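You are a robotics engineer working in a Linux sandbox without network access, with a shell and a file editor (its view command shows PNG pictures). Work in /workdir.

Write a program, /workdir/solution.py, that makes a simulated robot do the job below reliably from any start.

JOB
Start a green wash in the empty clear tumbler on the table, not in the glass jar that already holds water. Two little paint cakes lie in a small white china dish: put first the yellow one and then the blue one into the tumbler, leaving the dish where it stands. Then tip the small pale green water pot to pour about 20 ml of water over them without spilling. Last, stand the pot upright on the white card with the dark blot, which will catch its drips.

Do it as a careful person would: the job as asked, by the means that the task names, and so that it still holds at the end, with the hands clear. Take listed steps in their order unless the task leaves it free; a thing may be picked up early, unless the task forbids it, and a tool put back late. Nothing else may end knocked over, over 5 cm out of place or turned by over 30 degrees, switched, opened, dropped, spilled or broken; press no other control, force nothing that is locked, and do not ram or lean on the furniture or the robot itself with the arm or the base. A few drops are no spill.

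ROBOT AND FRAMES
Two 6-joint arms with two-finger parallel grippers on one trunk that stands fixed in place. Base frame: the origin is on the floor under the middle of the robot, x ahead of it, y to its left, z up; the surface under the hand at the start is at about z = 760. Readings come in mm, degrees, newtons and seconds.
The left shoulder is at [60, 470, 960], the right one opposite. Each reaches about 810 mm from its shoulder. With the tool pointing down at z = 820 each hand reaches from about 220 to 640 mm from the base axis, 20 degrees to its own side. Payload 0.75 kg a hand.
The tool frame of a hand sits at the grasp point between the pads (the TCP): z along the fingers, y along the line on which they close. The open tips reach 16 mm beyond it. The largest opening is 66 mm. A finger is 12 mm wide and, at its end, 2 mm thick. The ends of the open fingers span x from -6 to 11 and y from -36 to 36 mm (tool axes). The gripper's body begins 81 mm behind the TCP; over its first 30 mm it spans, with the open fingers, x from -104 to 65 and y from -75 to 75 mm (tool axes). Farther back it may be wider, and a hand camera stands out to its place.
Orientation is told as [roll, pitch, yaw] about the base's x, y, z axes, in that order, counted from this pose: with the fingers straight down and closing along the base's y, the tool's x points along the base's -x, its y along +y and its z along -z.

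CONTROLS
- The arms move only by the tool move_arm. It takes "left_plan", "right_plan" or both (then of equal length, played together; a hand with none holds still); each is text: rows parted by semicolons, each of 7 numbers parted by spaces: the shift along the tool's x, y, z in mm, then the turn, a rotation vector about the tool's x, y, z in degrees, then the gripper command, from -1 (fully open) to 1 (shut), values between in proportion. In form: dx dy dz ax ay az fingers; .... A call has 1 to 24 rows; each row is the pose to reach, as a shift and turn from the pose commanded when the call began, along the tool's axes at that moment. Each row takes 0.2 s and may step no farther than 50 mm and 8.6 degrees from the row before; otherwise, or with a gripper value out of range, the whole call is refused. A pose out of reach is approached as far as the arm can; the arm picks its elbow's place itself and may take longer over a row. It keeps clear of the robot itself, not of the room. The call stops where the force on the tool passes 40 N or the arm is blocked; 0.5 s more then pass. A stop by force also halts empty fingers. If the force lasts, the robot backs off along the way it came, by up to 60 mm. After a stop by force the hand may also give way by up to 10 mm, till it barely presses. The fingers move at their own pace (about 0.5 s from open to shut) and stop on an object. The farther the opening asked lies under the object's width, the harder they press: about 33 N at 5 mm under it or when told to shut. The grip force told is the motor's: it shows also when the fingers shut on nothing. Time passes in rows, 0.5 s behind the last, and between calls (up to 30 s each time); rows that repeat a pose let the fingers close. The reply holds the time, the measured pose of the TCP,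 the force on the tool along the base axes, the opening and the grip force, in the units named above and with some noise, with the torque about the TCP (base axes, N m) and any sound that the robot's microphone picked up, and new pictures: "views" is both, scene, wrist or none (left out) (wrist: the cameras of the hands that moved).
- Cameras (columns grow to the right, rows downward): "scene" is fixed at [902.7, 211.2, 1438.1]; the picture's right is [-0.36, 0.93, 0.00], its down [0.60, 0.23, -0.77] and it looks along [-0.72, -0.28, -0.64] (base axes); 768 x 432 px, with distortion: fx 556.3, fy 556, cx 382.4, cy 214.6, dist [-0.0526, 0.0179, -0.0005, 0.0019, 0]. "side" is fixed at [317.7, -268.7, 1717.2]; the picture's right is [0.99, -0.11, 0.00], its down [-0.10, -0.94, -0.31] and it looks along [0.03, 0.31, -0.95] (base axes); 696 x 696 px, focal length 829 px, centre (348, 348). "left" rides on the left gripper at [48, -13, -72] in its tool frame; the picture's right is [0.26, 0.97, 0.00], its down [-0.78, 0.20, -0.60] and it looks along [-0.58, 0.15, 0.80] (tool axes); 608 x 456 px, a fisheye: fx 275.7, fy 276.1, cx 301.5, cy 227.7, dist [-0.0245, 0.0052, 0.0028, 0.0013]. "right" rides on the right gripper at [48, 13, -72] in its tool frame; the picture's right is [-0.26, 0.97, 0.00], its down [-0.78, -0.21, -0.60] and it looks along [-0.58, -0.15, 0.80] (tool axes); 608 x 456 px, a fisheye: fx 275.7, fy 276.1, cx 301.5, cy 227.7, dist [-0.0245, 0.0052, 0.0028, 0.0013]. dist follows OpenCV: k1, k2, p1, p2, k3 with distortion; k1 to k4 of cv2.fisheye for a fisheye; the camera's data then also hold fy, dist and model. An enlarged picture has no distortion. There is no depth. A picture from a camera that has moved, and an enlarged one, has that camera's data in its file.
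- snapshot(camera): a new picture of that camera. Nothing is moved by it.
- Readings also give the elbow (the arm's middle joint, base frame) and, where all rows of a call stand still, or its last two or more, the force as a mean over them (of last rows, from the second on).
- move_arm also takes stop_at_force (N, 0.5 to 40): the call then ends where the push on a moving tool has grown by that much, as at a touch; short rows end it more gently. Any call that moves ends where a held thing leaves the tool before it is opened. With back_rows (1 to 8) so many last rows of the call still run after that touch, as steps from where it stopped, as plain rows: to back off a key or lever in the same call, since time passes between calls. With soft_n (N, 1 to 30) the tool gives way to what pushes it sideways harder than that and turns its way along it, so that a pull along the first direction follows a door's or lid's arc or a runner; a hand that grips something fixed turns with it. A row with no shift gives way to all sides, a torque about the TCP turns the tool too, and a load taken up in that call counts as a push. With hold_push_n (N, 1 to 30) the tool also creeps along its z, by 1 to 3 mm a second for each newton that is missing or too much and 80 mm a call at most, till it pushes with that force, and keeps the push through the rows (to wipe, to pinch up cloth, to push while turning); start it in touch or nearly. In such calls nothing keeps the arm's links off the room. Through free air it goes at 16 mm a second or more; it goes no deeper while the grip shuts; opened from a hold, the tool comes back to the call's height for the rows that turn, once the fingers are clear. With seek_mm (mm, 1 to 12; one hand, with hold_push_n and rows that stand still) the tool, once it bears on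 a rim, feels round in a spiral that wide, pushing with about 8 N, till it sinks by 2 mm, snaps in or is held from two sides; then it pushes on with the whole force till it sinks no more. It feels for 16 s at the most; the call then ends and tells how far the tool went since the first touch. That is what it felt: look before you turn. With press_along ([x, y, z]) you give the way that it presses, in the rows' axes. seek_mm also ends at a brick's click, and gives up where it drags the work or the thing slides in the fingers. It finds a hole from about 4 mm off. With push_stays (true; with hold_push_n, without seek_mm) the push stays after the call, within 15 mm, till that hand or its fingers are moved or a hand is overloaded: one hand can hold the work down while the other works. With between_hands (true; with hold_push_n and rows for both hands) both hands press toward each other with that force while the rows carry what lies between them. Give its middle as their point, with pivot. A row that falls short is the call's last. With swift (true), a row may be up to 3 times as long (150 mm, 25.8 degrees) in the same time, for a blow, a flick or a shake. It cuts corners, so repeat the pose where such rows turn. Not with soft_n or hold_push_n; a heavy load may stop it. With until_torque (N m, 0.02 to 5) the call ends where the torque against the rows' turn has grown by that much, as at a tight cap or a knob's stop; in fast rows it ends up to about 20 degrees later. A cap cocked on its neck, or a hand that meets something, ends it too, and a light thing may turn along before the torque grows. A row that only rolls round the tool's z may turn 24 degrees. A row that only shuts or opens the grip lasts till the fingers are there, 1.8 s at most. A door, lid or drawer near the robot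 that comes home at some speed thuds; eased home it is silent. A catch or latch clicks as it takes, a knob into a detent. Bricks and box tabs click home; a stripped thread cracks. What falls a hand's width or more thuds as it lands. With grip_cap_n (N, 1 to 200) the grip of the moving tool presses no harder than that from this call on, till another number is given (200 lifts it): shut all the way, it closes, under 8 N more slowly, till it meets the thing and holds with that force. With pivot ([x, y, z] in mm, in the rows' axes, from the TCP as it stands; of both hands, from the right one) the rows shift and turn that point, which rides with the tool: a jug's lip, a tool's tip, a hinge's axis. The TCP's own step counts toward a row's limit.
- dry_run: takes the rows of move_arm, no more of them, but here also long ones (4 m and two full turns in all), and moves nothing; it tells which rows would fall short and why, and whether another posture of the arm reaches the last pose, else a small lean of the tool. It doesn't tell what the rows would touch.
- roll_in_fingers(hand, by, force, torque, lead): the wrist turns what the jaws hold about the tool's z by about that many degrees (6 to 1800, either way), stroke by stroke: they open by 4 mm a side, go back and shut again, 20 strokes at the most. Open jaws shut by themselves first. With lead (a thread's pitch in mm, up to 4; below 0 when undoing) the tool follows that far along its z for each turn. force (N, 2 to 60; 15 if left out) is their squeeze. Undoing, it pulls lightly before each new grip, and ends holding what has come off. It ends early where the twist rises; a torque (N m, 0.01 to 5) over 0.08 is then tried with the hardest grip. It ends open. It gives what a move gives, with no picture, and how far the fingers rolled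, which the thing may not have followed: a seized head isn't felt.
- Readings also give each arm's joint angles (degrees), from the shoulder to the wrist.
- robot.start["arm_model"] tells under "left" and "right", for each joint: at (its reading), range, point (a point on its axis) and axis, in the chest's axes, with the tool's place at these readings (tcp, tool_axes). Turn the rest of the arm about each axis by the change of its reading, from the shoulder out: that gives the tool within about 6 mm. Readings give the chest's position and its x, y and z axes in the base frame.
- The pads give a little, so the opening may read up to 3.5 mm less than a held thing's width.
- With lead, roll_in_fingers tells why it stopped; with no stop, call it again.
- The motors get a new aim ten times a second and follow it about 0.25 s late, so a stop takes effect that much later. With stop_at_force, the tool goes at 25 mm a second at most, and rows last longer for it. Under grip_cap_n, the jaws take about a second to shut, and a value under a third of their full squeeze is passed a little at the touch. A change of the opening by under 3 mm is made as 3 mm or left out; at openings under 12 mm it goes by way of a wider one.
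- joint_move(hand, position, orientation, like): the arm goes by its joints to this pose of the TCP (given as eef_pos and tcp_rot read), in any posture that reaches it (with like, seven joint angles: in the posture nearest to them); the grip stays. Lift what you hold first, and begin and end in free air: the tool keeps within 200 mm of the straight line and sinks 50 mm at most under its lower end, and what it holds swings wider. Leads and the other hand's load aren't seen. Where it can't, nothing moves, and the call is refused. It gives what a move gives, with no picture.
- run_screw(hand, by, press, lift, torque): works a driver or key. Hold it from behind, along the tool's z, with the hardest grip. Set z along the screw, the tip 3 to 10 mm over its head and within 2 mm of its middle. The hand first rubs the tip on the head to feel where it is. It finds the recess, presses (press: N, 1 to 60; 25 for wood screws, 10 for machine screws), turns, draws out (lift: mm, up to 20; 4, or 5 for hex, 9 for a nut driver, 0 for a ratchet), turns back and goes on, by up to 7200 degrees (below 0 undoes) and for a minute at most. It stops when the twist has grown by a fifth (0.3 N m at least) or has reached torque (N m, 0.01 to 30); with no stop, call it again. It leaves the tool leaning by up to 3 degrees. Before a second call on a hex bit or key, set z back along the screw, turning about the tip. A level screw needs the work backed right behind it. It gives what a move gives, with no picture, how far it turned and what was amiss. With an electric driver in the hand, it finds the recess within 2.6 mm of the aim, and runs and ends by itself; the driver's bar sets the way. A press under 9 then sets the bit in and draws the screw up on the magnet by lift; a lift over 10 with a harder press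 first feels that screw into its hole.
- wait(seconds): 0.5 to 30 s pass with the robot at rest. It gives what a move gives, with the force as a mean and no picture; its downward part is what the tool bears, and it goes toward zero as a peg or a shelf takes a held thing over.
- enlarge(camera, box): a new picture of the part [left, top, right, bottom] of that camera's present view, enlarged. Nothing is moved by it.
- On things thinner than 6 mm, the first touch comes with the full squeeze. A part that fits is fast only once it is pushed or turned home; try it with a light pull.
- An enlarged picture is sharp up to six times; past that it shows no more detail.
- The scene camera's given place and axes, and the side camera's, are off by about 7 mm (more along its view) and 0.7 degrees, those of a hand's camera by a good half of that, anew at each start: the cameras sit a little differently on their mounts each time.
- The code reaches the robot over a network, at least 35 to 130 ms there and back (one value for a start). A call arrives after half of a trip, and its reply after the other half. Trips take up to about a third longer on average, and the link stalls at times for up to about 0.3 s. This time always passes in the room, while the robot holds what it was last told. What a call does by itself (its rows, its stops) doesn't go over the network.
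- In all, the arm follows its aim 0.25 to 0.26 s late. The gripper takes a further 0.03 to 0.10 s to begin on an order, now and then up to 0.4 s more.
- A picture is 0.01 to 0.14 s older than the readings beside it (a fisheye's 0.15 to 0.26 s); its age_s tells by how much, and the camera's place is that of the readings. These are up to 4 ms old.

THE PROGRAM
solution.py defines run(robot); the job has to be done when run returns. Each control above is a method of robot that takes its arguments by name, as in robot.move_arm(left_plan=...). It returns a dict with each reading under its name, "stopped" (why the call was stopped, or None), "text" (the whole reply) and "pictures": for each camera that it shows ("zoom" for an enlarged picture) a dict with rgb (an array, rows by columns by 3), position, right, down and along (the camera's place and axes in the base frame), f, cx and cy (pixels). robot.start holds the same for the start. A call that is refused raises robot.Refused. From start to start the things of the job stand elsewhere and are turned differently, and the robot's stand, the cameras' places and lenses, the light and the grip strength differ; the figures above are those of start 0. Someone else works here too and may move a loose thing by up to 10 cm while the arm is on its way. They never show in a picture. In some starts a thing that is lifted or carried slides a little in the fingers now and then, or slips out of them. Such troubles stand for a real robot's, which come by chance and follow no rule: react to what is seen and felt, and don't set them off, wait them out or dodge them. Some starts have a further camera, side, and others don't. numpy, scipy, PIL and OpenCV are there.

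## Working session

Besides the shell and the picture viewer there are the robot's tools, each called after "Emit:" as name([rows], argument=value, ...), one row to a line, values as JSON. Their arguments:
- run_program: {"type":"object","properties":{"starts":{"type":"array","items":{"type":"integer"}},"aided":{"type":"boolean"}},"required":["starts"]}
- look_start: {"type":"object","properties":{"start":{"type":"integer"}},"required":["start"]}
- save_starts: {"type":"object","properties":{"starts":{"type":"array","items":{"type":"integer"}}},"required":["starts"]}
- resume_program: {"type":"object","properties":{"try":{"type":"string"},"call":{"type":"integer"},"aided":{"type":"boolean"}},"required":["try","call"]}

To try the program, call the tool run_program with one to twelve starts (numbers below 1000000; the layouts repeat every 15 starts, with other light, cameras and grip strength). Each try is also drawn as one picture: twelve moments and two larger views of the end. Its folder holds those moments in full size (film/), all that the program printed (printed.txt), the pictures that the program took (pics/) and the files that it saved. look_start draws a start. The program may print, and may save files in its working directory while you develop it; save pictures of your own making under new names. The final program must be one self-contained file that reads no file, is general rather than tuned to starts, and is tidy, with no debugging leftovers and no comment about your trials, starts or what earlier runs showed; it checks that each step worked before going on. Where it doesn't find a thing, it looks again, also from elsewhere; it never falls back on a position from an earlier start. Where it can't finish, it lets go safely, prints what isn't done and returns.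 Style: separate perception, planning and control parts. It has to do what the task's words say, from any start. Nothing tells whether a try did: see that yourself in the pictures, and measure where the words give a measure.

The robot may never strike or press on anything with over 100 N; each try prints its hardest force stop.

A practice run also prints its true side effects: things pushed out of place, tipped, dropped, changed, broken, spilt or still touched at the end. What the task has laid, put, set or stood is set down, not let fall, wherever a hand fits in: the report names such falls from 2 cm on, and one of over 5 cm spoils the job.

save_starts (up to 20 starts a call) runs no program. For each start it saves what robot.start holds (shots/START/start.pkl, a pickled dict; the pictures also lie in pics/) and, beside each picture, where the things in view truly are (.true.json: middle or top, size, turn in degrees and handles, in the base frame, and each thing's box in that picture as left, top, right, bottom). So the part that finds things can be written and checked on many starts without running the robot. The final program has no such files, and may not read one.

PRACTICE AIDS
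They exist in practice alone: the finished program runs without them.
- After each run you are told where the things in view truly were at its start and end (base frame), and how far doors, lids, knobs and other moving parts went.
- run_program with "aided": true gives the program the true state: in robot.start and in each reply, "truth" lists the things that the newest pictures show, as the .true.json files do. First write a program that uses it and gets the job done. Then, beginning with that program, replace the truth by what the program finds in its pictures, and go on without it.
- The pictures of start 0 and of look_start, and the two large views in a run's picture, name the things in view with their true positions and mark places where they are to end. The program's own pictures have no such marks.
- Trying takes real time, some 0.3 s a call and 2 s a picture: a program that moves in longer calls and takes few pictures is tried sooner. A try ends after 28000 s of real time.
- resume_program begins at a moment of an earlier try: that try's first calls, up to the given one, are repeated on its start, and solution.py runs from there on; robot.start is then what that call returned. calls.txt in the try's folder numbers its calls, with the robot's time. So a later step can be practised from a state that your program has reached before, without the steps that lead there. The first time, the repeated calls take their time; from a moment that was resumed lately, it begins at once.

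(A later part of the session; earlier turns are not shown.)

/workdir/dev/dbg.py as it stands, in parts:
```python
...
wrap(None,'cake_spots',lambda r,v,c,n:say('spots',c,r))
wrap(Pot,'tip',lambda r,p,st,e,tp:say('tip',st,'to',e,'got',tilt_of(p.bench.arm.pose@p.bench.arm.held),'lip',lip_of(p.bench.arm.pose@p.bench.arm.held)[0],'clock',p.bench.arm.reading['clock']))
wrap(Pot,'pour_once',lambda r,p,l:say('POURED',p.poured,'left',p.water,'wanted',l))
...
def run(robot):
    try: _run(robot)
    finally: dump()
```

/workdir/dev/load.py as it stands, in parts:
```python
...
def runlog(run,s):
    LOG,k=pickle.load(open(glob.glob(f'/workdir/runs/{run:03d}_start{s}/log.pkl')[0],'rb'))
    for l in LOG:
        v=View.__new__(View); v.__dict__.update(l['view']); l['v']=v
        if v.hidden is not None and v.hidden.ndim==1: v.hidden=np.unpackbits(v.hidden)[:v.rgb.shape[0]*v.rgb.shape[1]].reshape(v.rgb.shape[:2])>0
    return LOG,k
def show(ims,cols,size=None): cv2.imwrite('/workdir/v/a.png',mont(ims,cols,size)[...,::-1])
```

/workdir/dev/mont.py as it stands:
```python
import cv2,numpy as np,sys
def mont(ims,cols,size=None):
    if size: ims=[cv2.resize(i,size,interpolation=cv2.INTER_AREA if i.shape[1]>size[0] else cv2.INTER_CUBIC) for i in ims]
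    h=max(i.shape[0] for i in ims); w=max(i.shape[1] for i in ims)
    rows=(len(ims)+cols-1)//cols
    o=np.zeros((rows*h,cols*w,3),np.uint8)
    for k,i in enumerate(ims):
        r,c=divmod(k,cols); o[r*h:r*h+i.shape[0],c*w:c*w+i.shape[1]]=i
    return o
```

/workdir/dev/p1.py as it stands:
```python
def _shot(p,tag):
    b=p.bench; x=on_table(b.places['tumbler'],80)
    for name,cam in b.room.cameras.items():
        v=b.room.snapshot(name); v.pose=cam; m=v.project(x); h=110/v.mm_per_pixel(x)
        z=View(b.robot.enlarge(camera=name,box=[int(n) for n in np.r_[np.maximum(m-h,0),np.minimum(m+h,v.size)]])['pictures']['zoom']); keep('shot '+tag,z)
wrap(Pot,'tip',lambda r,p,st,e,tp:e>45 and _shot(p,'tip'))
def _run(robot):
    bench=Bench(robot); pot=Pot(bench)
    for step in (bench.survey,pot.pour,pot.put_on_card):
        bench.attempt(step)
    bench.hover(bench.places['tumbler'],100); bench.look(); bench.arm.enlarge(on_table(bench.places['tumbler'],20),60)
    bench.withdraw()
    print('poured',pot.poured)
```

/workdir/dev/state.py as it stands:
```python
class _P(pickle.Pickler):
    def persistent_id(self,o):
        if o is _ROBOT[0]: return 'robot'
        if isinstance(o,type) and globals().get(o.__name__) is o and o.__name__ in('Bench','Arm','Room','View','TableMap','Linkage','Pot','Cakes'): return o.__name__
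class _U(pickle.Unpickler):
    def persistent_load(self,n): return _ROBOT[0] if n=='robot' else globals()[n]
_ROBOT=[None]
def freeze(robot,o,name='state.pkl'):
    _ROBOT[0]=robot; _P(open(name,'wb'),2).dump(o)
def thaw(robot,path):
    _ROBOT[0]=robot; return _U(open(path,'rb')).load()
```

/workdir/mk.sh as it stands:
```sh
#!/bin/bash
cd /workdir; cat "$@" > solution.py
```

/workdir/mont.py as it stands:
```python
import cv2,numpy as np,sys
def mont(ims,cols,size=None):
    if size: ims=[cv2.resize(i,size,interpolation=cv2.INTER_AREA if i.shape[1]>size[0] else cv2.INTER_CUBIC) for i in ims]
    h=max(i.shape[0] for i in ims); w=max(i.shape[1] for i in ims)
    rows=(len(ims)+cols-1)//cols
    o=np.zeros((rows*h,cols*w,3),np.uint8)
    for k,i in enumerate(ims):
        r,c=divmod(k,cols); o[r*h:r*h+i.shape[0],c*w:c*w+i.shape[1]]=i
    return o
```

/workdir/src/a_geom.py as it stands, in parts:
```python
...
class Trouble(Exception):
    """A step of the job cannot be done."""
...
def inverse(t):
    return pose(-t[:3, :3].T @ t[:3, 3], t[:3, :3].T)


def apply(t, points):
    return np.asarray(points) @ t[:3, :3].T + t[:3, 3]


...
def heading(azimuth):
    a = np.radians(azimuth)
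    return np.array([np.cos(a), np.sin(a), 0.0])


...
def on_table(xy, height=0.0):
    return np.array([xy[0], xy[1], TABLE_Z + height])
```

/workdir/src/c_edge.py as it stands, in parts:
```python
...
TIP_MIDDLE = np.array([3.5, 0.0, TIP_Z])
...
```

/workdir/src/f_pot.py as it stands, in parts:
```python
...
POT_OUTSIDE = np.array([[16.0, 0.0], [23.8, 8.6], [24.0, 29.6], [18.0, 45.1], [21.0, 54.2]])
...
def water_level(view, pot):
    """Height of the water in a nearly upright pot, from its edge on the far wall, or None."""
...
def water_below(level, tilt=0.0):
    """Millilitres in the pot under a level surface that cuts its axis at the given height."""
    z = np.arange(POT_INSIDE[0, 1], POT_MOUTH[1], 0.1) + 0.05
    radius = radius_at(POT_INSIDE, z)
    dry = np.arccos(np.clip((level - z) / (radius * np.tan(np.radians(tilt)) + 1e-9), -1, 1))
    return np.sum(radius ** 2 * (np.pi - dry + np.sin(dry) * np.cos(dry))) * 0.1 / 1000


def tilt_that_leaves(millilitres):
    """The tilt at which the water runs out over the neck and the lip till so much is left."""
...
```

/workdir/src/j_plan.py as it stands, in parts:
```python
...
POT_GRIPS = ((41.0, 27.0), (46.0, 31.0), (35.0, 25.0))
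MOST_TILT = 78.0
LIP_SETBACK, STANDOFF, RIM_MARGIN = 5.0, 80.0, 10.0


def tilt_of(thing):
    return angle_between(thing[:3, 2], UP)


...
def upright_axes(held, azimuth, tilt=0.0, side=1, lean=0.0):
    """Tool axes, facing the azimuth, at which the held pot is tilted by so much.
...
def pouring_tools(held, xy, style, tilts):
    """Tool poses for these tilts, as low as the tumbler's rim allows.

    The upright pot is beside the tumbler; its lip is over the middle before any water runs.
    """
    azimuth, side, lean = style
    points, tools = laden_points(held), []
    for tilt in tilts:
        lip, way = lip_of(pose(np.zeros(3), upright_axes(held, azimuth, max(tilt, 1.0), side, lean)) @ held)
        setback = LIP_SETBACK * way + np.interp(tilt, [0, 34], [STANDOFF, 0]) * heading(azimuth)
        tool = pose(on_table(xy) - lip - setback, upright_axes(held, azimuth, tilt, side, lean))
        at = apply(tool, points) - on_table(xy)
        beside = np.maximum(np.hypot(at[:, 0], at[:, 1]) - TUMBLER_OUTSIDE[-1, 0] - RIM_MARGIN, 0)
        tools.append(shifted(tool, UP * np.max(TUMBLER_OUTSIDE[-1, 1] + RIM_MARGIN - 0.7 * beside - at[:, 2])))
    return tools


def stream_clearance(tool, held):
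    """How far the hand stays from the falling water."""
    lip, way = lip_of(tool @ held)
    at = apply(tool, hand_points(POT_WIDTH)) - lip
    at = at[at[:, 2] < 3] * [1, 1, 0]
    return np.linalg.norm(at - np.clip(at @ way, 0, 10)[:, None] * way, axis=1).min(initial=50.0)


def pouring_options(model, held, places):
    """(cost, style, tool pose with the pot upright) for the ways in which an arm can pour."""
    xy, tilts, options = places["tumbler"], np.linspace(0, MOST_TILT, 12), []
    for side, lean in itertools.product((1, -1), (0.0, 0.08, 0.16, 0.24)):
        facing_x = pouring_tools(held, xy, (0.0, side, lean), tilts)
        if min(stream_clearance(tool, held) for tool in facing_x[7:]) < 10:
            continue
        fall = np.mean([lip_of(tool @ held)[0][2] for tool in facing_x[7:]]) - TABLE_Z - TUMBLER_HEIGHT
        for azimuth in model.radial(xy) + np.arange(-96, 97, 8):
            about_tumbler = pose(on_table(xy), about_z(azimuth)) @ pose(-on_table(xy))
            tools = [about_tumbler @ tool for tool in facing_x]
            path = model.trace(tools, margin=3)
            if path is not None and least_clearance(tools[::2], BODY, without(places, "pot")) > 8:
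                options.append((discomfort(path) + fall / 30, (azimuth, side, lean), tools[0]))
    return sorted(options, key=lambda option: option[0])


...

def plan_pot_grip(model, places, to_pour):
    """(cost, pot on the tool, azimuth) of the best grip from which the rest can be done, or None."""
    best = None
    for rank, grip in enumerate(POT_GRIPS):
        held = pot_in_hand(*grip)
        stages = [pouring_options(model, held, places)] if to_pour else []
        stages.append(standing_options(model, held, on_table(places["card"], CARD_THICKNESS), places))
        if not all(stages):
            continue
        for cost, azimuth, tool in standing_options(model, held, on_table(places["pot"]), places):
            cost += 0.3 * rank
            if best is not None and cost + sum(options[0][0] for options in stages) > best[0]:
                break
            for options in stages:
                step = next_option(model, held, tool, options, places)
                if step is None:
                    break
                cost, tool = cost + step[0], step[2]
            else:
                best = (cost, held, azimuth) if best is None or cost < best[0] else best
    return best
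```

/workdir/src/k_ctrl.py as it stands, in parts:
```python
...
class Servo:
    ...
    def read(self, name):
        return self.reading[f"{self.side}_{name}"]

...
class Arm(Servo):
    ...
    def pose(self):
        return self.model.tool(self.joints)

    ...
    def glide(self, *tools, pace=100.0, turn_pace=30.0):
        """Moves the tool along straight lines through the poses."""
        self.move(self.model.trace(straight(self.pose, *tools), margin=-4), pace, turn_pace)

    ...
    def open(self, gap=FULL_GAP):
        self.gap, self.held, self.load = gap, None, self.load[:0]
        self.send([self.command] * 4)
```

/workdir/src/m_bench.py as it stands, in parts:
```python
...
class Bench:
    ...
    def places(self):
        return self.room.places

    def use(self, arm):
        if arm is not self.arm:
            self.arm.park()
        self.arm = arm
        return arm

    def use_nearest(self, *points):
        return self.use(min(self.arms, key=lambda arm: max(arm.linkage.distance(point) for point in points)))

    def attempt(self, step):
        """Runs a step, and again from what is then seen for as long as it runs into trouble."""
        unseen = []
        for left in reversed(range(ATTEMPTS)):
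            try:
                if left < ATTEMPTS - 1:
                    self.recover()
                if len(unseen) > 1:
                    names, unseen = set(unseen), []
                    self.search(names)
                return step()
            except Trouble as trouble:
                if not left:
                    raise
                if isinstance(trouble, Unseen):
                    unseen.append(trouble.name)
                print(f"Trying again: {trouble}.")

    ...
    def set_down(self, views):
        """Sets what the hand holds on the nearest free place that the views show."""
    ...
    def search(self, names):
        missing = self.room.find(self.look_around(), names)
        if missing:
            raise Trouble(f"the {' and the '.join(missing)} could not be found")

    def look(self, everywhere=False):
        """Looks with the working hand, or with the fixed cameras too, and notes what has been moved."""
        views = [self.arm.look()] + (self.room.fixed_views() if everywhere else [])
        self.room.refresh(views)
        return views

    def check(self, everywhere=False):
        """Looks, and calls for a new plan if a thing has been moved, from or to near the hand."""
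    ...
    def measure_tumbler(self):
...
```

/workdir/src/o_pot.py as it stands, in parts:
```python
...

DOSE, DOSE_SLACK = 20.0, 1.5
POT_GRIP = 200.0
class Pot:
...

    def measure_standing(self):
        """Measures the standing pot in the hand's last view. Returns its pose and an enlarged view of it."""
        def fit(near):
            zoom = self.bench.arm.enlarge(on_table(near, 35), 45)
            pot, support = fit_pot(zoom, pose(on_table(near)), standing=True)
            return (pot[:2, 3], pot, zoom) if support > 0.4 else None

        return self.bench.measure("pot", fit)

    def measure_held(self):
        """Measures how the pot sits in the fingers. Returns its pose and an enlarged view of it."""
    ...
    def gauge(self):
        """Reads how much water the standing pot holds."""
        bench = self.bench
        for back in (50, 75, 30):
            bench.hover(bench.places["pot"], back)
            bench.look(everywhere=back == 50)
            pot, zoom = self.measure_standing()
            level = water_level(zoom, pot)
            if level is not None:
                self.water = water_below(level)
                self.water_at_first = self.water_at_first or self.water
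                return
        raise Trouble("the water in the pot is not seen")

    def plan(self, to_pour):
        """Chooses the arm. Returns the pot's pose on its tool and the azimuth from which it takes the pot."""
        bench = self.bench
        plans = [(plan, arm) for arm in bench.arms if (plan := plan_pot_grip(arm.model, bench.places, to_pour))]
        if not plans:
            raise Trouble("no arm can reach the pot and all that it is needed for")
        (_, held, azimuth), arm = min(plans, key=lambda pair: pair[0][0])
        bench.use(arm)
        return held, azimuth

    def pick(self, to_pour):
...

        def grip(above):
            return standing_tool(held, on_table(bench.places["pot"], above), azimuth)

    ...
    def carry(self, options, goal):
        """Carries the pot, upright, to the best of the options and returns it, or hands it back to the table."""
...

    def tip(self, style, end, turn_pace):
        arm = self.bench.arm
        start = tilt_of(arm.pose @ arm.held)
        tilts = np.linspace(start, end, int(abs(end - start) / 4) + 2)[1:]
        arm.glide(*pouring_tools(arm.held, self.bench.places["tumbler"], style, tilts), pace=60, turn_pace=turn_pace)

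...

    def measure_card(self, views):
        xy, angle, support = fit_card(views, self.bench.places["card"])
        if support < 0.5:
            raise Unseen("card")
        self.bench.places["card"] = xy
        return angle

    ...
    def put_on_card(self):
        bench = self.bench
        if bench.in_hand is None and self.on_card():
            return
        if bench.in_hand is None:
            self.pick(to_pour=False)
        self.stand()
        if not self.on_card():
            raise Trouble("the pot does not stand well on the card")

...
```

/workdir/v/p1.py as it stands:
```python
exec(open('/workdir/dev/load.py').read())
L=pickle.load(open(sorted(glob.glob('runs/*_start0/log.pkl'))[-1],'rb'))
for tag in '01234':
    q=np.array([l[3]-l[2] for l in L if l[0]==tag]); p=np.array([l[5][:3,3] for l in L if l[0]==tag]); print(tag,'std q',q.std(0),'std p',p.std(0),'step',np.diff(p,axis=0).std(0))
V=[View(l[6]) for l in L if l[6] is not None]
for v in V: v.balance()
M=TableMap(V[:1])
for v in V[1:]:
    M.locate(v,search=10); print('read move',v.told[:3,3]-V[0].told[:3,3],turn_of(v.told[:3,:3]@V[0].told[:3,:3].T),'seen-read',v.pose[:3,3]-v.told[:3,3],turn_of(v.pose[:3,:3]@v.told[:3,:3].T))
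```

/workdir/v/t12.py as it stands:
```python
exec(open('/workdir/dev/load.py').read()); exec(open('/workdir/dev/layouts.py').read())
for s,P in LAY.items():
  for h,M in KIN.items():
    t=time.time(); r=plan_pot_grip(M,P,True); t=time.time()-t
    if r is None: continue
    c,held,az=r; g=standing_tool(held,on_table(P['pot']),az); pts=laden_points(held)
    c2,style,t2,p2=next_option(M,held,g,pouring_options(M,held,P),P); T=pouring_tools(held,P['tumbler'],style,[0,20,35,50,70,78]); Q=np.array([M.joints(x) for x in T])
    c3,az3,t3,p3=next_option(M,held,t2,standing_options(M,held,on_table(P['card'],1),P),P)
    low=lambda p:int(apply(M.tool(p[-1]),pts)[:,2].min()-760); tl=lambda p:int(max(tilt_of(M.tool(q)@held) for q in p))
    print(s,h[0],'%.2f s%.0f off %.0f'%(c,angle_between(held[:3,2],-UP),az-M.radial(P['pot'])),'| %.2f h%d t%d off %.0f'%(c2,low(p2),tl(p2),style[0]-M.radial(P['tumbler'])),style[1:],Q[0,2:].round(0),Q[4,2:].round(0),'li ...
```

View /workdir/v/a.png

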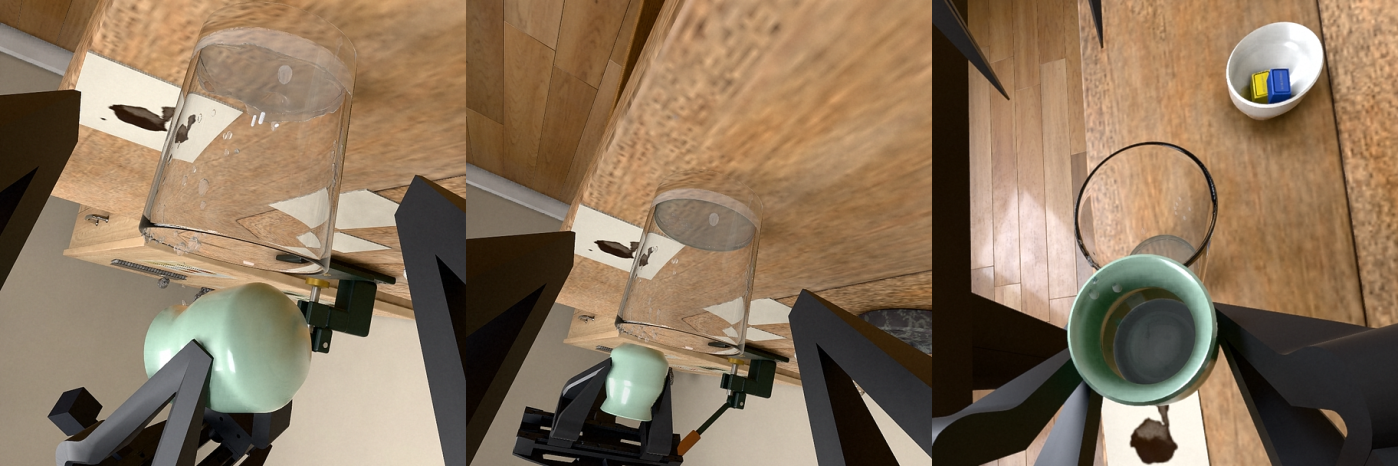

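```bash
cd /workdir; cat > dev/p3.py <<'E'
LIP_SETBACK=-14.0; END=74; PACE=25; WAIT=3
def _run(robot):
    bench,pot,style=thaw(robot,'/workdir/runs/031_start8/state.pkl'); arm=bench.arm; L=bench.arms[0]
    bench.places['tumbler']=bench.places['tumbler']+[110,-50]
    pot.tip(style,42,25); arm.look(); pot.measure_held()
    pot.tip(style,END,PACE)
    robot.wait(seconds=WAIT); arm.look(); pot.measure_held()
    pot.tip(style,0,40); arm.look(); p,z=pot.measure_held(); water_level(z,p)
E
./mk.sh src/*.py dev/dbg.py dev/state.py dev/p3.py
```

```text
(no output)
```

Emit:
resume_program(try="runs/031_start8", call=43)

```text
start 8: the program ran to its end; ended at 129 s after 12 calls; force stops 0; side effects: spilled 20 ml or g; dropper jug is still touched; something was spilt; picture: runs/034_start8/film.png
truly, at the start (base frame, mm): lemon yellow cake middle [470.0, 151.0, 768.0], turned -90.0 degrees; spare rinsing glass middle [370.0, -6.0, 806.0], turned 5.0 degrees; cobalt blue cake middle [481.0, 140.0, 776.0], turned -92.0 degrees; celadon water pot middle [475.0, -142.0, 787.0], turned -93.0 degrees; blotted card middle [349.0, -144.0, 761.0], turned 94.0 degrees; china tinting dish middle [475.0, 150.0, 772.0], turned -90.0 degrees; trial card middle [561.0, -185.0, 761.0], turned -94.0 degrees
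truly, at the end (base frame, mm): lemon yellow cake middle [470.0, 151.0, 768.0], turned -90.0 degrees; spare rinsing glass middle [370.0, -6.0, 806.0], turned 5.0 degrees; cobalt blue cake middle [481.0, 140.0, 776.0], turned -92.0 degrees; celadon water pot middle [496.0, -133.0, 883.0], turned -90.0 degrees; blotted card middle [349.0, -144.0, 761.0], turned 94.0 degrees; trial card middle [561.0, -185.0, 761.0], turned -94.0 degrees; china tinting dish middle [475.0, 150.0, 772.0], turned -90.0 degrees; slate inkstone middle [646.0, -35.0, 770.0], turned -90.0 degrees; soapstone seal middle [716.0, -160.0, 794.0], turned -82.0 degrees; small presentation card middle [651.0, -310.0, 761.0], turned -84.0 degrees; seal paste lid middle [731.0, -230.0, 783.0], turned -90.0 degrees; pot of red seal paste middle [731.0, -230.0, 772.0], turned -90.0 degrees; quill pen middle [634.0, 189.0, 763.0], turned -91.0 degrees; brown pencil stub middle [646.0, 183.0, 762.0], turned -92.0 degrees; gilt ink stick middle [724.0, 103.0, 764.0], turned -90.0 degrees; right ribbon tab middle [728.0, 116.0, 763.0], turned to -1.0 degrees (shut 0.0, open 50.0)
truly, parts that move: right ribbon tab turns from 0 (shut) to 50 (open) degrees: -1 at the start, -1 to -1 on the way, -1 at the end
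```

```bash
cd /workdir; grep -v glide runs/034_start8/notes.txt | cut -c1-200 | sed 's/np.float..//g'; grep "\] pot" runs/030_start8/notes.txt | cut -c1-70 | grep "tilt [67]"
```

```text
[2/0] tip ((96.63560771682401), -1, 0.0) to 42 got 41.93 lip [468.41 -61.56 898.3 ] clock 107.8
[3/2] pot [512.3  -34.04 872.31] tilt 41.35 sup 0.73 from guess [ 0.2   0.67 -0.33] 0.8
[4/2] tip ((96.63560771682401), -1, 0.0) to 74 got 74.03 lip [475.87 -67.17 876.52] clock 114.8
[5/4] pot [495.64 -12.02 883.38] tilt 74.62 sup 0.72 from guess [-0.2  -0.42 -0.1 ] 0.68
[7/4] tip ((96.63560771682401), -1, 0.0) to 0 got 0.6 lip [ 475.74 -133.89  908.99] clock 127.3
[8/6] pot [ 497.39 -131.67  854.92] tilt 0.7 sup 0.94 from guess [0.2  0.12 0.16] 0.08
[8/6] level 15.14 ((0.19), (0.11)) 15.49
[31/29] pot [401.3   50.74 882.12] tilt 70.0 sup 0.8 from guess [-0.44
[45/48] pot [389.    56.18 885.18] tilt 76.62 sup 0.67 from guess [-0.
[51/58] pot [ 348.23 -135.77  800.89] tilt 6.95 sup 0.72 from guess [4
[53/62] pot [ 355.4  -145.8   777.29] tilt 6.63 sup 0.71 from guess [-
```

```bash
cd /workdir
python - <<'E'
def sub(f,a,b):
    s=open(f).read(); assert s.count(a)==1,(f,a); open(f,'w').write(s.replace(a,b))
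f='src/j_plan.py'
sub(f,'''MOST_TILT = 78.0
LIP_SETBACK, STANDOFF, RIM_MARGIN = 5.0, 80.0, 10.0
''','''LIP_OVERHANG, STANDOFF, RIM_MARGIN = 14.0, 82.0, 10.0
''')
sub(f,'''    The upright pot is beside the tumbler; its lip is over the middle before any water runs.
''','''    The upright pot is beside the tumbler. Before any water runs its lip is past the tumbler's
    middle, because the water clings to the lip and curls back under the pot.
''')
sub(f,'''        setback = LIP_SETBACK * way + np.interp(tilt, [0, 34], [STANDOFF, 0]) * heading(azimuth)
        tool = pose(on_table(xy) - lip - setback, upright_axes(held, azimuth, tilt, side, lean))
''','''        aim = on_table(xy) + LIP_OVERHANG * way - np.interp(tilt, [0, 34], [STANDOFF, 0]) * heading(azimuth)
        tool = pose(aim - lip, upright_axes(held, azimuth, tilt, side, lean))
''')
sub(f,'''def pouring_options(model, held, places):
    """(cost, style, tool pose with the pot upright) for the ways in which an arm can pour."""
    xy, tilts, options = places["tumbler"], np.linspace(0, MOST_TILT, 12), []
    for side, lean in itertools.product((1, -1), (0.0, 0.08, 0.16, 0.24)):
        facing_x = pouring_tools(held, xy, (0.0, side, lean), tilts)
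        if min(stream_clearance(tool, held) for tool in facing_x[7:]) < 10:
            continue
''','''def pouring_options(model, held, places, tilt):
    """(cost, style, tool pose with the pot upright) for the ways in which an arm can tip the pot so far."""
    xy, tilts, options = places["tumbler"], np.linspace(0, tilt + 3, 12), []
    for side, lean in itertools.product((1, -1), (0.0, 0.08, 0.16, 0.24)):
        facing_x = pouring_tools(held, xy, (0.0, side, lean), tilts)
        if tilt_of(facing_x[-1] @ held) < tilt + 2 or min(stream_clearance(tool, held) for tool in facing_x[7:]) < 10:
            continue
''')
sub(f,'''def plan_pot_grip(model, places, to_pour):
    """(cost, pot on the tool, azimuth) of the best grip from which the rest can be done, or None."""''','''def plan_pot_grip(model, places, tilt):
    """(cost, pot on the tool, azimuth) of the best grip for a pour to this tilt (if any) and for the card, or None."""''')
sub(f,'[pouring_options(model, held, places)] if to_pour else []','[pouring_options(model, held, places, tilt)] if tilt else []')
f='src/o_pot.py'
s=open(f).read()
a=s.index('DOSE, DOSE_SLACK'); b=s.index('    def measure_standing')
s=s[:a]+'''DOSE, DOSE_SLACK = 20.0, 1.8
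HELD_BACK = 3.7
POT_GRIP = 200.0


class Pot:
    """Pours from the pot and stands it on the card. Water is counted in millilitres."""

    def __init__(self, bench):
        self.bench = bench
        self.water, self.poured = None, 0.0
        self.held_back = HELD_BACK

    def tilt_for(self, amount):
        """The tilt that pours so much more. Surface tension holds some water back above the lip."""
        return tilt_that_leaves(self.water - amount - self.held_back)

    def count(self, amount):
        self.water, self.poured = self.water - amount, self.poured + amount

'''+s[b:]
s=s.replace('''                self.water_at_first = self.water_at_first or self.water
''','')
a=s.index('    def plan(self'); b=s.index('        def grip(above)')
s=s[:a]+'''    def pick(self, tilt=None):
        """Takes the standing pot, with the arm and the grip that suit a pour to this tilt and the card."""
        bench = self.bench
        plans = [(plan, arm) for arm in bench.arms if (plan := plan_pot_grip(arm.model, bench.places, tilt))]
        if not plans:
            raise Trouble("no arm can reach the pot and all that it is needed for")
        (_, held, azimuth), arm = min(plans, key=lambda pair: pair[0][0])
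        bench.use(arm)

'''+s[b:]
s=s.replace('''        bench = self.bench
        for back in (50, 75, 30):
''','''        bench = self.bench
        bench.use_nearest(bench.places["pot"])
        for back in (50, 75, 30):
''')
a=s.index('    def tip(self'); b=s.index('    def measure_card')
s=s[:a]+'''    def tip(self, style, end):
        """Tips the held pot, briskly enough for the water to come free of it."""
        arm = self.bench.arm
        start = tilt_of(arm.pose @ arm.held)
        tilts = np.linspace(start, end, int(abs(end - start) / 4) + 2)[1:]
        arm.glide(*pouring_tools(arm.held, self.bench.places["tumbler"], style, tilts), pace=70, turn_pace=28)

    def aim(self):
        """Measures the tumbler and the held pot anew."""
        self.bench.check()
        self.bench.measure_tumbler()
        self.measure_held()

    def pour_once(self, amount):
        """Pours so much into the tumbler, and reads from the level in the pot how much has run."""
        bench, arm = self.bench, self.bench.arm
        style = self.carry(lambda: pouring_options(arm.model, arm.held, bench.places, self.tilt_for(amount)), "tumbler")
        views = bench.check(everywhere=True)
        self.measure_held()
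        if apply(inverse(arm.held), TIP_MIDDLE)[2] > POT_OUTSIDE[2, 1] - 3:
            bench.set_down(views)
            raise Trouble("the pot has slid too far in the fingers")
        self.tip(style, 0)
        self.aim()
        self.tip(style, self.tilt_for(0) - 14)
        try:
            self.aim()
            self.tip(style, self.tilt_for(amount))
            self.count(amount)
            bench.robot.wait(seconds=3)
            arm.look()
            self.measure_held()
        finally:
            if arm.holding:
                self.tip(style, 0)
        arm.look()
        pot, zoom = self.measure_held()
        level = water_level(zoom, pot)
        if level is not None:
            short = water_below(level, tilt_of(pot)) - self.water
            self.held_back += short
            self.count(-short)

    def pour(self):
        for _ in range(3):
            if self.poured > DOSE - DOSE_SLACK:
                return
            if self.bench.in_hand is None:
                self.gauge()
                self.pick(self.tilt_for(DOSE - self.poured))
            self.pour_once(DOSE - self.poured)
        if self.poured <= DOSE - DOSE_SLACK:
            raise Trouble(f"only {self.poured:.0f} ml have run")

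'''+s[b:]
s=s.replace('self.pick(to_pour=False)','self.pick()')
open(f,'w').write(s)
f='src/m_bench.py'
sub(f,'''                if len(unseen) > 1:
                    names, unseen = set(unseen), []
                    self.search(names)
                return step()
            except Trouble as trouble:
                if not left:
                    raise
                if isinstance(trouble, Unseen):
                    unseen.append(trouble.name)
''','''                if len(unseen) == 2 and not searched:
                    searched = True
                    self.search(set(unseen))
                return step()
            except Trouble as trouble:
                if isinstance(trouble, Unseen):
                    unseen.append(trouble.name)
                if not left or len(unseen) > 4:
                    raise
''')
sub(f,'        unseen = []\n','        unseen, searched = [], False\n')
f='dev/dbg.py'
sub(f,"lambda r,p,st,e,tp:say","lambda r,p,st,e:say")
E
sed -i 's/plan_pot_grip(M,P,True)/plan_pot_grip(M,P,75)/; s/pouring_options(M,held,P)/pouring_options(M,held,P,75)/' v/t12.py; python v/t12.py | cut -c1-150; python - <<'E'
import pickle
print([s for s in range(20) if 'side' not in pickle.load(open(f'/workdir/shots/{s}/start.pkl','rb'))['pictures']])
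E
```

```text
0 r 1.92 s41 off 48 | 1.23 h37 t0 off 32 (-1, 0.08) [ 89.  49.  39. 100.] [66. 46. 41. -1.] lip [60. 52. 42. 28. 22.] foot 90 clr 6 | 0.34 h38 t0 0.8s
1 r 2.02 s41 off 48 | 1.30 h37 t0 off 24 (-1, 0.08) [ 89.  46.  32. 111.] [62. 40. 36. 12.] lip [60. 52. 42. 28. 22.] foot 90 clr 6 | 0.35 h37 t1 1.1s
2 r 1.87 s41 off 48 | 1.17 h37 t0 off 40 (-1, 0.08) [94. 52. 46. 87.] [ 77.  53.  45. -15.] lip [60. 52. 42. 28. 22.] foot 90 clr 6 | 0.32 h38 t0 0.5s
3 l 2.09 s41 off -96 | 1.14 h37 t0 off -88 (1, 0.08) [109. -35.  77. -43.] [116. -46.  74.  65.] lip [60. 52. 42. 28. 22.] foot 90 clr 6 | 0.50 h37 t0
4 l 3.11 s41 off 16 | 1.32 h37 t3 off 40 (-1, 0.08) [86. 49. 47. 92.] [67. 49. 48. -9.] lip [60. 52. 42. 28. 22.] foot 90 clr 6 | 0.78 h37 t1 0.4s
5 r 1.97 s41 off 48 | 1.25 h37 t0 off 32 (-1, 0.08) [ 86.  48.  40. 102.] [62. 44. 42.  2.] lip [60. 52. 42. 28. 22.] foot 90 clr 6 | 0.33 h38 t0 0.4s
6 r 2.25 s41 off 32 | 1.41 h38 t0 off 24 (-1, 0.08) [ 82.  42.  34. 115.] [51. 35. 40. 18.] lip [60. 52. 42. 28. 22.] foot 90 clr 6 | 0.37 h38 t2 0.6s
7 r 2.15 s41 off 48 | 1.41 h37 t1 off 24 (-1, 0.08) [ 83.  43.  34. 115.] [53. 36. 39. 17.] lip [60. 52. 42. 28. 22.] foot 90 clr 6 | 0.39 h37 t1 1.2s
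8 r 1.80 s41 off 56 | 1.15 h38 t0 off 48 (-1, 0.0) [94. 50. 53. 80.] [ 78.  46.  52. -26.] lip [60. 52. 42. 28. 22.] foot 90 clr 6 | 0.29 h37 t0 0.4s
9 r 1.82 s41 off 48 | 1.16 h38 t0 off 40 (-1, 0.0) [99. 53. 45. 85.] [ 79.  45.  46. -18.] lip [60. 52. 42. 28. 22.] foot 90 clr 6 | 0.30 h38 t0 0.5s
10 r 1.88 s41 off 40 | 1.18 h38 t0 off 40 (-1, 0.08) [92. 51. 46. 89.] [ 75.  52.  45. -14.] lip [60. 52. 42. 28. 22.] foot 90 clr 6 | 0.31 h37 t0 0.9
11 r 1.98 s41 off 40 | 1.23 h38 t0 off 32 (-1, 0.08) [ 88.  48.  40. 100.] [64. 46. 42.  0.] lip [60. 52. 42. 28. 22.] foot 90 clr 6 | 0.33 h38 t0 0.7
12 r 1.94 s41 off 40 | 1.21 h37 t0 off 32 (-1, 0.08) [91. 50. 39. 98.] [69. 48. 40. -3.] lip [60. 52. 42. 28. 22.] foot 90 clr 6 | 0.33 h38 t0 1.1s
13 r 2.19 s41 off 40 | 1.43 h38 t0 off 24 (-1, 0.08) [ 81.  42.  34. 116.] [51. 35. 40. 18.] lip [60. 52. 42. 28. 22.] foot 90 clr 6 | 0.36 h37 t1 0.6
14 r 1.82 s41 off 48 | 1.16 h38 t0 off 40 (-1, 0.0) [96. 52. 45. 86.] [ 75.  43.  47. -17.] lip [60. 52. 42. 28. 22.] foot 90 clr 6 | 0.30 h38 t0 0.4s
[]
```

```bash
cd /workdir; sed -i 's/lambda r,p,st,e,tp:/lambda r,p,st,e:/' dev/p1.py; cat >> dev/dbg.py <<'E'
E
./mk.sh src/*.py dev/dbg.py; python -c "import ast;ast.parse(open('solution.py').read())"
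```

```text
(no output)
```

Emit:
run_program(starts=[0,3,14,20], aided=true)

```text
start 0: the program ran to its end; ended at 356 s after 188 calls; force stops 0; side effects: none; picture: runs/035_start0/film.png
truly, at the start (base frame, mm): lemon yellow cake middle [420.0, 201.0, 768.0], turned -90.0 degrees; spare rinsing glass middle [483.0, -3.0, 806.0], turned 97.0 degrees; cobalt blue cake middle [430.0, 190.0, 776.0], turned -92.0 degrees; celadon water pot middle [471.0, -132.0, 787.0], turned 164.0 degrees; blotted card middle [375.0, -214.0, 761.0], turned 96.0 degrees; china tinting dish middle [425.0, 200.0, 772.0], turned -90.0 degrees
truly, at the end (base frame, mm): lemon yellow cake middle [476.0, 4.0, 776.0], turned 134.0 degrees; spare rinsing glass middle [483.0, -3.0, 806.0], turned 97.0 degrees; cobalt blue cake middle [498.0, 3.0, 779.0], turned 109.0 degrees; celadon water pot middle [377.0, -215.0, 789.0], turned 177.0 degrees; blotted card middle [375.0, -214.0, 761.0], turned 95.0 degrees; embosser lever middle [617.0, -410.0, 969.0], turned to -0.0 degrees (shut 0.0, open 50.0); china tinting dish middle [428.0, 199.0, 772.0], turned -87.0 degrees; watercolour block middle [582.0, 535.0, 765.0], turned -87.0 degrees
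truly, parts that move: right ribbon tab turns from 0 (shut) to 50 (open) degrees: -1 at the start, -1 to -1 on the way, -1 at the end; embosser lever turns from 0 (shut) to 50 (open) degrees: -0 at the start, -0 to -0 on the way, -0 at the end; embossing die slides from 0 (shut) to 12 (open) mm: 0 at the start, 0 to 0 on the way, 0 at the end; left ribbon tab turns from 0 (shut) to 50 (open) degrees: -0 at the start, -0 to -0 on the way, -0 at the end
Done: both cakes and about 23 ml of water are in the tumbler, and the pot is on the card.

start 3: the program ran to its end; ended at 422 s after 246 calls; force stops 0; side effects: none; picture: runs/035_start3/film.png
truly, at the start (base frame, mm): lemon yellow cake middle [370.0, 351.0, 768.0], turned -90.0 degrees; spare rinsing glass middle [286.0, 230.0, 806.0], turned -23.0 degrees; cobalt blue cake middle [380.0, 340.0, 776.0], turned -92.0 degrees; celadon water pot middle [438.0, 167.0, 787.0], turned 112.0 degrees; blotted card middle [304.0, 30.0, 761.0], turned 27.0 degrees; embosser lever middle [567.0, -260.0, 969.0], turned to -0.0 degrees (shut 0.0, open 50.0); china tinting dish middle [375.0, 350.0, 772.0], turned -90.0 degrees; embossing die middle [632.0, -260.0, 817.0], slid to 0.0 (shut 0.0, open 12.0); quill pen middle [534.0, 389.0, 763.0], turned -91.0 degrees; brown pencil stub middle [546.0, 383.0, 762.0], turned -92.0 degrees; fine red brush middle [559.0, 389.0, 761.0], turned -91.0 degrees; dip pen middle [575.0, 378.0, 764.0], turned -90.0 degrees
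truly, at the end (base frame, mm): lemon yellow cake middle [275.0, 228.0, 776.0], turned -48.0 degrees; spare rinsing glass middle [286.0, 230.0, 806.0], turned -23.0 degrees; cobalt blue cake middle [295.0, 246.0, 780.0], turned -43.0 degrees; celadon water pot middle [394.0, 264.0, 787.0], turned 88.0 degrees; blotted card middle [304.0, 30.0, 761.0], turned 27.0 degrees; china tinting dish middle [375.0, 350.0, 772.0], turned -90.0 degrees; embosser lever middle [567.0, -260.0, 969.0], turned to -0.0 degrees (shut 0.0, open 50.0); quill pen middle [534.0, 389.0, 763.0], turned -91.0 degrees; brown pencil stub middle [546.0, 383.0, 762.0], turned -92.0 degrees; fine red brush middle [559.0, 389.0, 761.0], turned -91.0 degrees; dip pen middle [575.0, 378.0, 764.0], turned -90.0 degrees
truly, parts that move: embosser lever turns from 0 (shut) to 50 (open) degrees: -0 at the start, -0 to -0 on the way, -0 at the end; embossing die slides from 0 (shut) to 12 (open) mm: 0 at the start, 0 to 0 on the way, 0 at the end; right ribbon tab turns from 0 (shut) to 50 (open) degrees: -1 at the start, -1 to -1 on the way, -1 at the end; brass hook turns from 0 (shut) to 80 (open) degrees: -0 at the start, -0 to -0 on the way, -0 at the end; left ribbon tab turns from 0 (shut) to 50 (open) degrees: -0 at the start, -0 to -0 on the way, -0 at the end; colour box drawer slides from 0 (shut) to 110 (open) mm: 0 at the start, 0 to 0 on the way, 0 at the end
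Trying again: the tumbler is not made out.
Trying again: the tumbler is not made out.
Trying again: the tumbler is not made out.
Trying again: the tumbler is not made out.
Not done: pour the water; stand the pot on the card; take the hands away (the tumbler is not made out).

start 14: the program ran to its end; ended at 486 s after 258 calls; force stops 0; side effects: none; picture: runs/035_start14/film.png
truly, at the start (base frame, mm): lemon yellow cake middle [370.0, 151.0, 768.0], turned -90.0 degrees; spare rinsing glass middle [337.0, 39.0, 806.0], turned -178.0 degrees; cobalt blue cake middle [380.0, 140.0, 776.0], turned -92.0 degrees; celadon water pot middle [418.0, -74.0, 787.0], turned 123.0 degrees; blotted card middle [284.0, -89.0, 761.0], turned -21.0 degrees; china tinting dish middle [375.0, 150.0, 772.0], turned -90.0 degrees; quill pen middle [534.0, 189.0, 763.0], turned -91.0 degrees; brown pencil stub middle [546.0, 183.0, 762.0], turned -92.0 degrees; fine red brush middle [559.0, 189.0, 761.0], turned -91.0 degrees; dip pen middle [575.0, 178.0, 764.0], turned -90.0 degrees
truly, at the end (base frame, mm): lemon yellow cake middle [333.0, 41.0, 776.0], turned -58.0 degrees; spare rinsing glass middle [337.0, 39.0, 806.0], turned -178.0 degrees; cobalt blue cake middle [335.0, 47.0, 784.0], turned 172.0 degrees; celadon water pot middle [418.0, -74.0, 787.0], turned 123.0 degrees; blotted card middle [284.0, -89.0, 761.0], turned -21.0 degrees; embosser lever middle [567.0, -460.0, 969.0], turned to -0.0 degrees (shut 0.0, open 50.0); watercolour block middle [532.0, 485.0, 765.0], turned -87.0 degrees; mop brush middle [485.0, 720.0, 765.0], turned 88.0 degrees; embossing die middle [632.0, -460.0, 817.0], slid to 0.0 (shut 0.0,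 open 12.0)
truly, parts that move: embosser lever turns from 0 (shut) to 50 (open) degrees: -0 at the start, -0 to -0 on the way, -0 at the end; embossing die slides from 0 (shut) to 12 (open) mm: 0 at the start, 0 to 0 on the way, 0 at the end; right ribbon tab turns from 0 (shut) to 50 (open) degrees: -1 at the start, -1 to -1 on the way, -1 at the end; left ribbon tab turns from 0 (shut) to 50 (open) degrees: -0 at the start, -0 to -0 on the way, -0 at the end; brass hook turns from 0 (shut) to 80 (open) degrees: -0 at the start, -0 to -0 on the way, -0 at the end
Trying again: the dish has been moved.
Trying again: the dish has been moved.
Trying again: the dish has been moved.
Trying again: the dish has been moved.
Trying again: the dish has been moved.
Trying again: the dish has been moved.
Trying again: the dish has been moved.
Not done: pour the water; stand the pot on the card; take the hands away (the dish has been moved).

start 20: the program ran to its end; ended at 355 s after 194 calls; force stops 0; side effects: none; picture: runs/035_start20/film.png
truly, at the start (base frame, mm): lemon yellow cake middle [420.0, 201.0, 768.0], turned -90.0 degrees; spare rinsing glass middle [493.0, 3.0, 806.0], turned -166.0 degrees; cobalt blue cake middle [431.0, 190.0, 776.0], turned -92.0 degrees; celadon water pot middle [488.0, -94.0, 787.0], turned -113.0 degrees; blotted card middle [371.0, -165.0, 761.0], turned -111.0 degrees; china tinting dish middle [425.0, 200.0, 772.0], turned -90.0 degrees
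truly, at the end (base frame, mm): lemon yellow cake middle [518.0, -4.0, 780.0], turned 78.0 degrees; spare rinsing glass middle [493.0, 3.0, 806.0], turned -166.0 degrees; cobalt blue cake middle [493.0, 1.0, 776.0], turned 51.0 degrees; celadon water pot middle [370.0, -168.0, 789.0], turned -120.0 degrees; blotted card middle [371.0, -165.0, 761.0], turned -111.0 degrees; embosser lever middle [617.0, -410.0, 969.0], turned to -0.0 degrees (shut 0.0, open 50.0); china tinting dish middle [426.0, 200.0, 772.0], turned -89.0 degrees
truly, parts that move: embosser lever turns from 0 (shut) to 50 (open) degrees: -0 at the start, -0 to -0 on the way, -0 at the end; embossing die slides from 0 (shut) to 12 (open) mm: 0 at the start, 0 to 0 on the way, 0 at the end; right ribbon tab turns from 0 (shut) to 50 (open) degrees: -1 at the start, -1 to -1 on the way, -1 at the end; left ribbon tab turns from 0 (shut) to 50 (open) degrees: -0 at the start, -0 to -0 on the way, -0 at the end; brass hook turns from 0 (shut) to 80 (open) degrees: -0 at the start, -0 to -0 on the way, -0 at the end
Done: both cakes and about 20 ml of water are in the tumbler, and the pot is on the card.
```

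```bash
cd /workdir; cat > v/n.sh <<'E'
#!/bin/bash
# brief notes of a run: v/n.sh RUN [start]
for d in /workdir/runs/$1_start${2:-*}; do echo "--- $(basename $d)"; grep -E "=====|TROUBLE|MOVED|STOP|SOUND|NOT LOC|level|POURED|paint|shut" $d/notes.txt | sed 's/np.float..//g; s/ tips.*//; s/ cpu.*//; s/===== //; s/((.*))//' | cut -c1-110 | tr '\n' ';' ; echo; done
E
chmod +x v/n.sh; v/n.sh 035
```

```text
--- 035_start0
[0/0] survey clock 0.0;[10/4] <lambda> clock 20.7;[24/15] shut 14.8;[48/25] shut 14.8;[62/31] paint yellow 301.13;[62/31] <lambda> clock 166.1;[76/43] shut 14.8;[91/49] paint blue 403.37;[91/49] pour clock 236.6;[94/53] level 27.77  33.94;[103/59] shut 46.0;[116/75] level 12.13  11.14;[116/75] POURED 22.76 left 11.18 wanted 20.0;[116/75] put_on_card clock 314.6;[129/91] withdraw clock 347.3;
--- 035_start14
[0/0] survey clock 0.0;[10/4] <lambda> clock 20.4;[23/15] shut 14.8;[48/25] shut 14.8;[62/31] paint yellow 395.84;[62/31] <lambda> clock 160.8;[80/43] shut 14.8;[95/49] paint blue 406.02;[95/49] pour clock 233.4;[98/53] level 27.71  33.79;[103/58] MOVED dish [373.7  150.82] [321.7   31.82];[103/58] TROUBLE the dish has been moved;[109/61] MOVED dish [321.7   31.82] [371.7  150.82];[109/62] level 27.8  33.94;[114/67] MOVED dish [371.7  150.82] [322.7   30.82];[114/67] TROUBLE the dish has been moved;[120/70] MOVED dish [322.7   30.82] [371.7  150.82];[120/71] level 27.79  33.94;[125/76] MOVED dish [371.7  150.82] [322.7   30.82];[125/76] TROUBLE the dish has been moved;[131/79] MOVED dish [322.7   30.82] [371.7  150.82];[131/80] level 27.69  33.79;[136/85] MOVED dish [371.7  150.82] [322.7   30.82];[136/85] TROUBLE the dish has been moved;[142/88] MOVED dish [322.7   30.82] [371.7  150.82];[142/89] level 27.77  33.94;[147/94] MOVED dish [371.7  150.82] [322.7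   31.82];[147/94] TROUBLE the dish has been moved;[153/97] MOVED dish [322.7   31.82] [371.7  150.82];[153/98] level 27.78  33.94;[158/103] MOVED dish [371.7  150.82] [322.7   31.82];[158/103] TROUBLE the dish has been moved;[164/106] MOVED dish [322.7   31.82] [371.7  150.82];[164/107] level 27.79  33.94;[169/112] MOVED dish [371.7  150.82] [322.7   31.82];[169/112] TROUBLE the dish has been moved;[175/115] MOVED dish [322.7   31.82] [371.7  150.82];[175/116] level 27.74  33.79;[180/121] MOVED dish [371.7  150.82] [322.7   31.82];[180/121] TROUBLE the dish has been moved;[180/121] withdraw clock 475.9;
--- 035_start20
[0/0] survey clock 0.0;[10/4] <lambda> clock 20.3;[25/15] shut 14.4;[51/25] shut 14.8;[65/31] paint yellow 195.52;[65/31] <lambda> clock 166.4;[81/43] shut 14.8;[96/49] paint blue 414.18;[96/49] pour clock 237.6;[99/53] level 29.05  35.68;[107/59] shut 47.0;[120/75] level 15.34  15.79;[120/75] POURED 19.83 left 15.85 wanted 20.0;[120/75] put_on_card clock 310.7;[135/91] withdraw clock 346.1;
--- 035_start3
[0/0] survey clock 0.0;[10/4] <lambda> clock 19.9;[22/15] shut 14.8;[45/25] shut 14.8;[59/31] paint yellow 385.63;[59/31] <lambda> clock 156.1;[73/43] shut 14.8;[87/49] paint blue 224.46;[87/49] pour clock 217.3;[89/53] level 29.67  36.68;[95/59] shut 46.0;[101/68] TROUBLE the tumbler is not made out;[107/77] TROUBLE the tumbler is not made out;[134/93] level 29.38  36.26;[140/99] shut 46.4;[146/108] TROUBLE the tumbler is not made out;[152/117] TROUBLE the tumbler is not made out;[158/126] TROUBLE the tumbler is not made out;[158/126] withdraw clock 397.6;
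```

```bash
cd /workdir; cp -r src old/src_035; grep -n "rim dark\|tip \|\] pot" runs/035_start3/notes.txt | sed -n 7,22p | sed 's/np.float..//g' | cut -c1-150; grep "tip \|\] pot" runs/035_start0/notes.txt | sed -n 6,14p | sed 's/np.float..//g' | cut -c1-150; python - <<'E'
exec(open('/workdir/dev/load.py').read())
L,k=runlog(35,3); M,k=runlog(35,14)
print([(i,L[i]['tag']) for i in range(62,69)],[(i,M[i]['tag']) for i in range(53,58)])
show([L[67]['v'].rgb,M[55]['v'].rgb,M[56]['v'].rgb,M[57]['v'].rgb],2,(608,456))
E
```

```text
80:[89/53] pot [436.36 166.73 760.  ] tilt 0.0 sup 0.85 from guess [1.33 0.82 0.  ] 0.0
82:[91/57] pot [436.19 166.8  760.  ] tilt 0.0 sup 0.92 from guess [-0.17  0.06  0.  ] 0.0
84:[93/59] pot [435.99 166.77 760.  ] tilt 0.0 sup 0.88 from guess [-0.2  -0.03  0.  ] 0.0
88:[97/63] pot [435.76 167.73 795.36] tilt 1.84 sup 0.92 from guess [ 0.68 -1.78  0.35] 2.22
89:[99/67] pot [340.31 283.82 798.72] tilt 1.39 sup 0.9 from guess [0.1  0.05 0.03] 0.08
91:[100/67] tip ((-127.12810675293589), 1, 0.0) to 0 got 0.49 lip [321.39 294.75 905.58] clock 257.3
92:[101/68] rim dark_line [284.1  229.42] 38.77 0.36
93:[101/68] rim dark_line [284.1  229.42] 38.77 0.36
96:[103/72] pot [341.81 291.44 849.79] tilt 0.33 sup 0.86 from guess [ 0.11  0.04 -0.01] 0.28
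97:[105/76] pot [347.13 281.17 798.92] tilt 0.28 sup 0.9 from guess [-0.04 -0.03 -0.07] 0.21
99:[106/76] tip ((-134.70034225234852), 1, 0.08) to 0 got 0.14 lip [355.5  262.41 905.24] clock 270.6
100:[107/77] rim dark_line [284.12 229.34] 38.66 0.34
101:[107/77] rim dark_line [284.11 229.34] 38.66 0.34
113:[134/93] pot [401.7 263.5 760. ] tilt 0.0 sup 0.79 from guess [ 2.48 -1.21  0.  ] 0.0
115:[136/97] pot [401.14 263.66 760.  ] tilt 0.0 sup 0.96 from guess [-0.56  0.17  0.  ] 0.0
117:[138/99] pot [401.03 263.54 760.  ] tilt 0.0 sup 0.99 from guess [-0.12 -0.13  0.  ] 0.0
[108/67] tip ((79.50721933652305), -1, 0.08) to 0 got 0.16 lip [487.51 -72.34 903.31] clock 283.8
[109/69] pot [473.8  -88.88 849.04] tilt 0.77 sup 0.87 from guess [-0.11 -0.14  0.39] 0.46
[110/69] tip ((79.50721933652305), -1, 0.08) to 41.58 got 41.75 lip [469.18  -9.7  900.97] clock 290.7
[111/71] pot [516.79   8.22 874.11] tilt 41.39 sup 0.84 from guess [ 0.04 -0.32  0.48] 0.19
[112/71] tip ((79.50721933652305), -1, 0.08) to 76.65 got 76.35 lip [475.66 -19.11 871.8 ] clock 298.2
[113/73] pot [506.45  30.35 880.57] tilt 77.16 sup 0.8 from guess [-1.69 -0.09 -0.82] 0.67
[115/73] tip ((79.50721933652305), -1, 0.08) to 0 got 0.19 lip [495.91 -85.56 905.97] clock 313.6
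[116/75] pot [474.58 -86.46 851.58] tilt 0.98 sup 0.95 from guess [1.87 0.38 0.53] 0.7
[117/79] pot [474.84 -86.73 851.91] tilt 0.94 sup 0.95 from guess [-0.38 -0.07 -0.19] 0.09
[(62, 'zoom'), (63, 'look'), (64, 'fixed'), (65, 'fixed'), (66, 'zoom'), (67, 'look'), (68, 'look')] [(53, 'look'), (54, 'fixed'), (55, 'fixed'), (56, 'zoom'), (57, 'look')]
```

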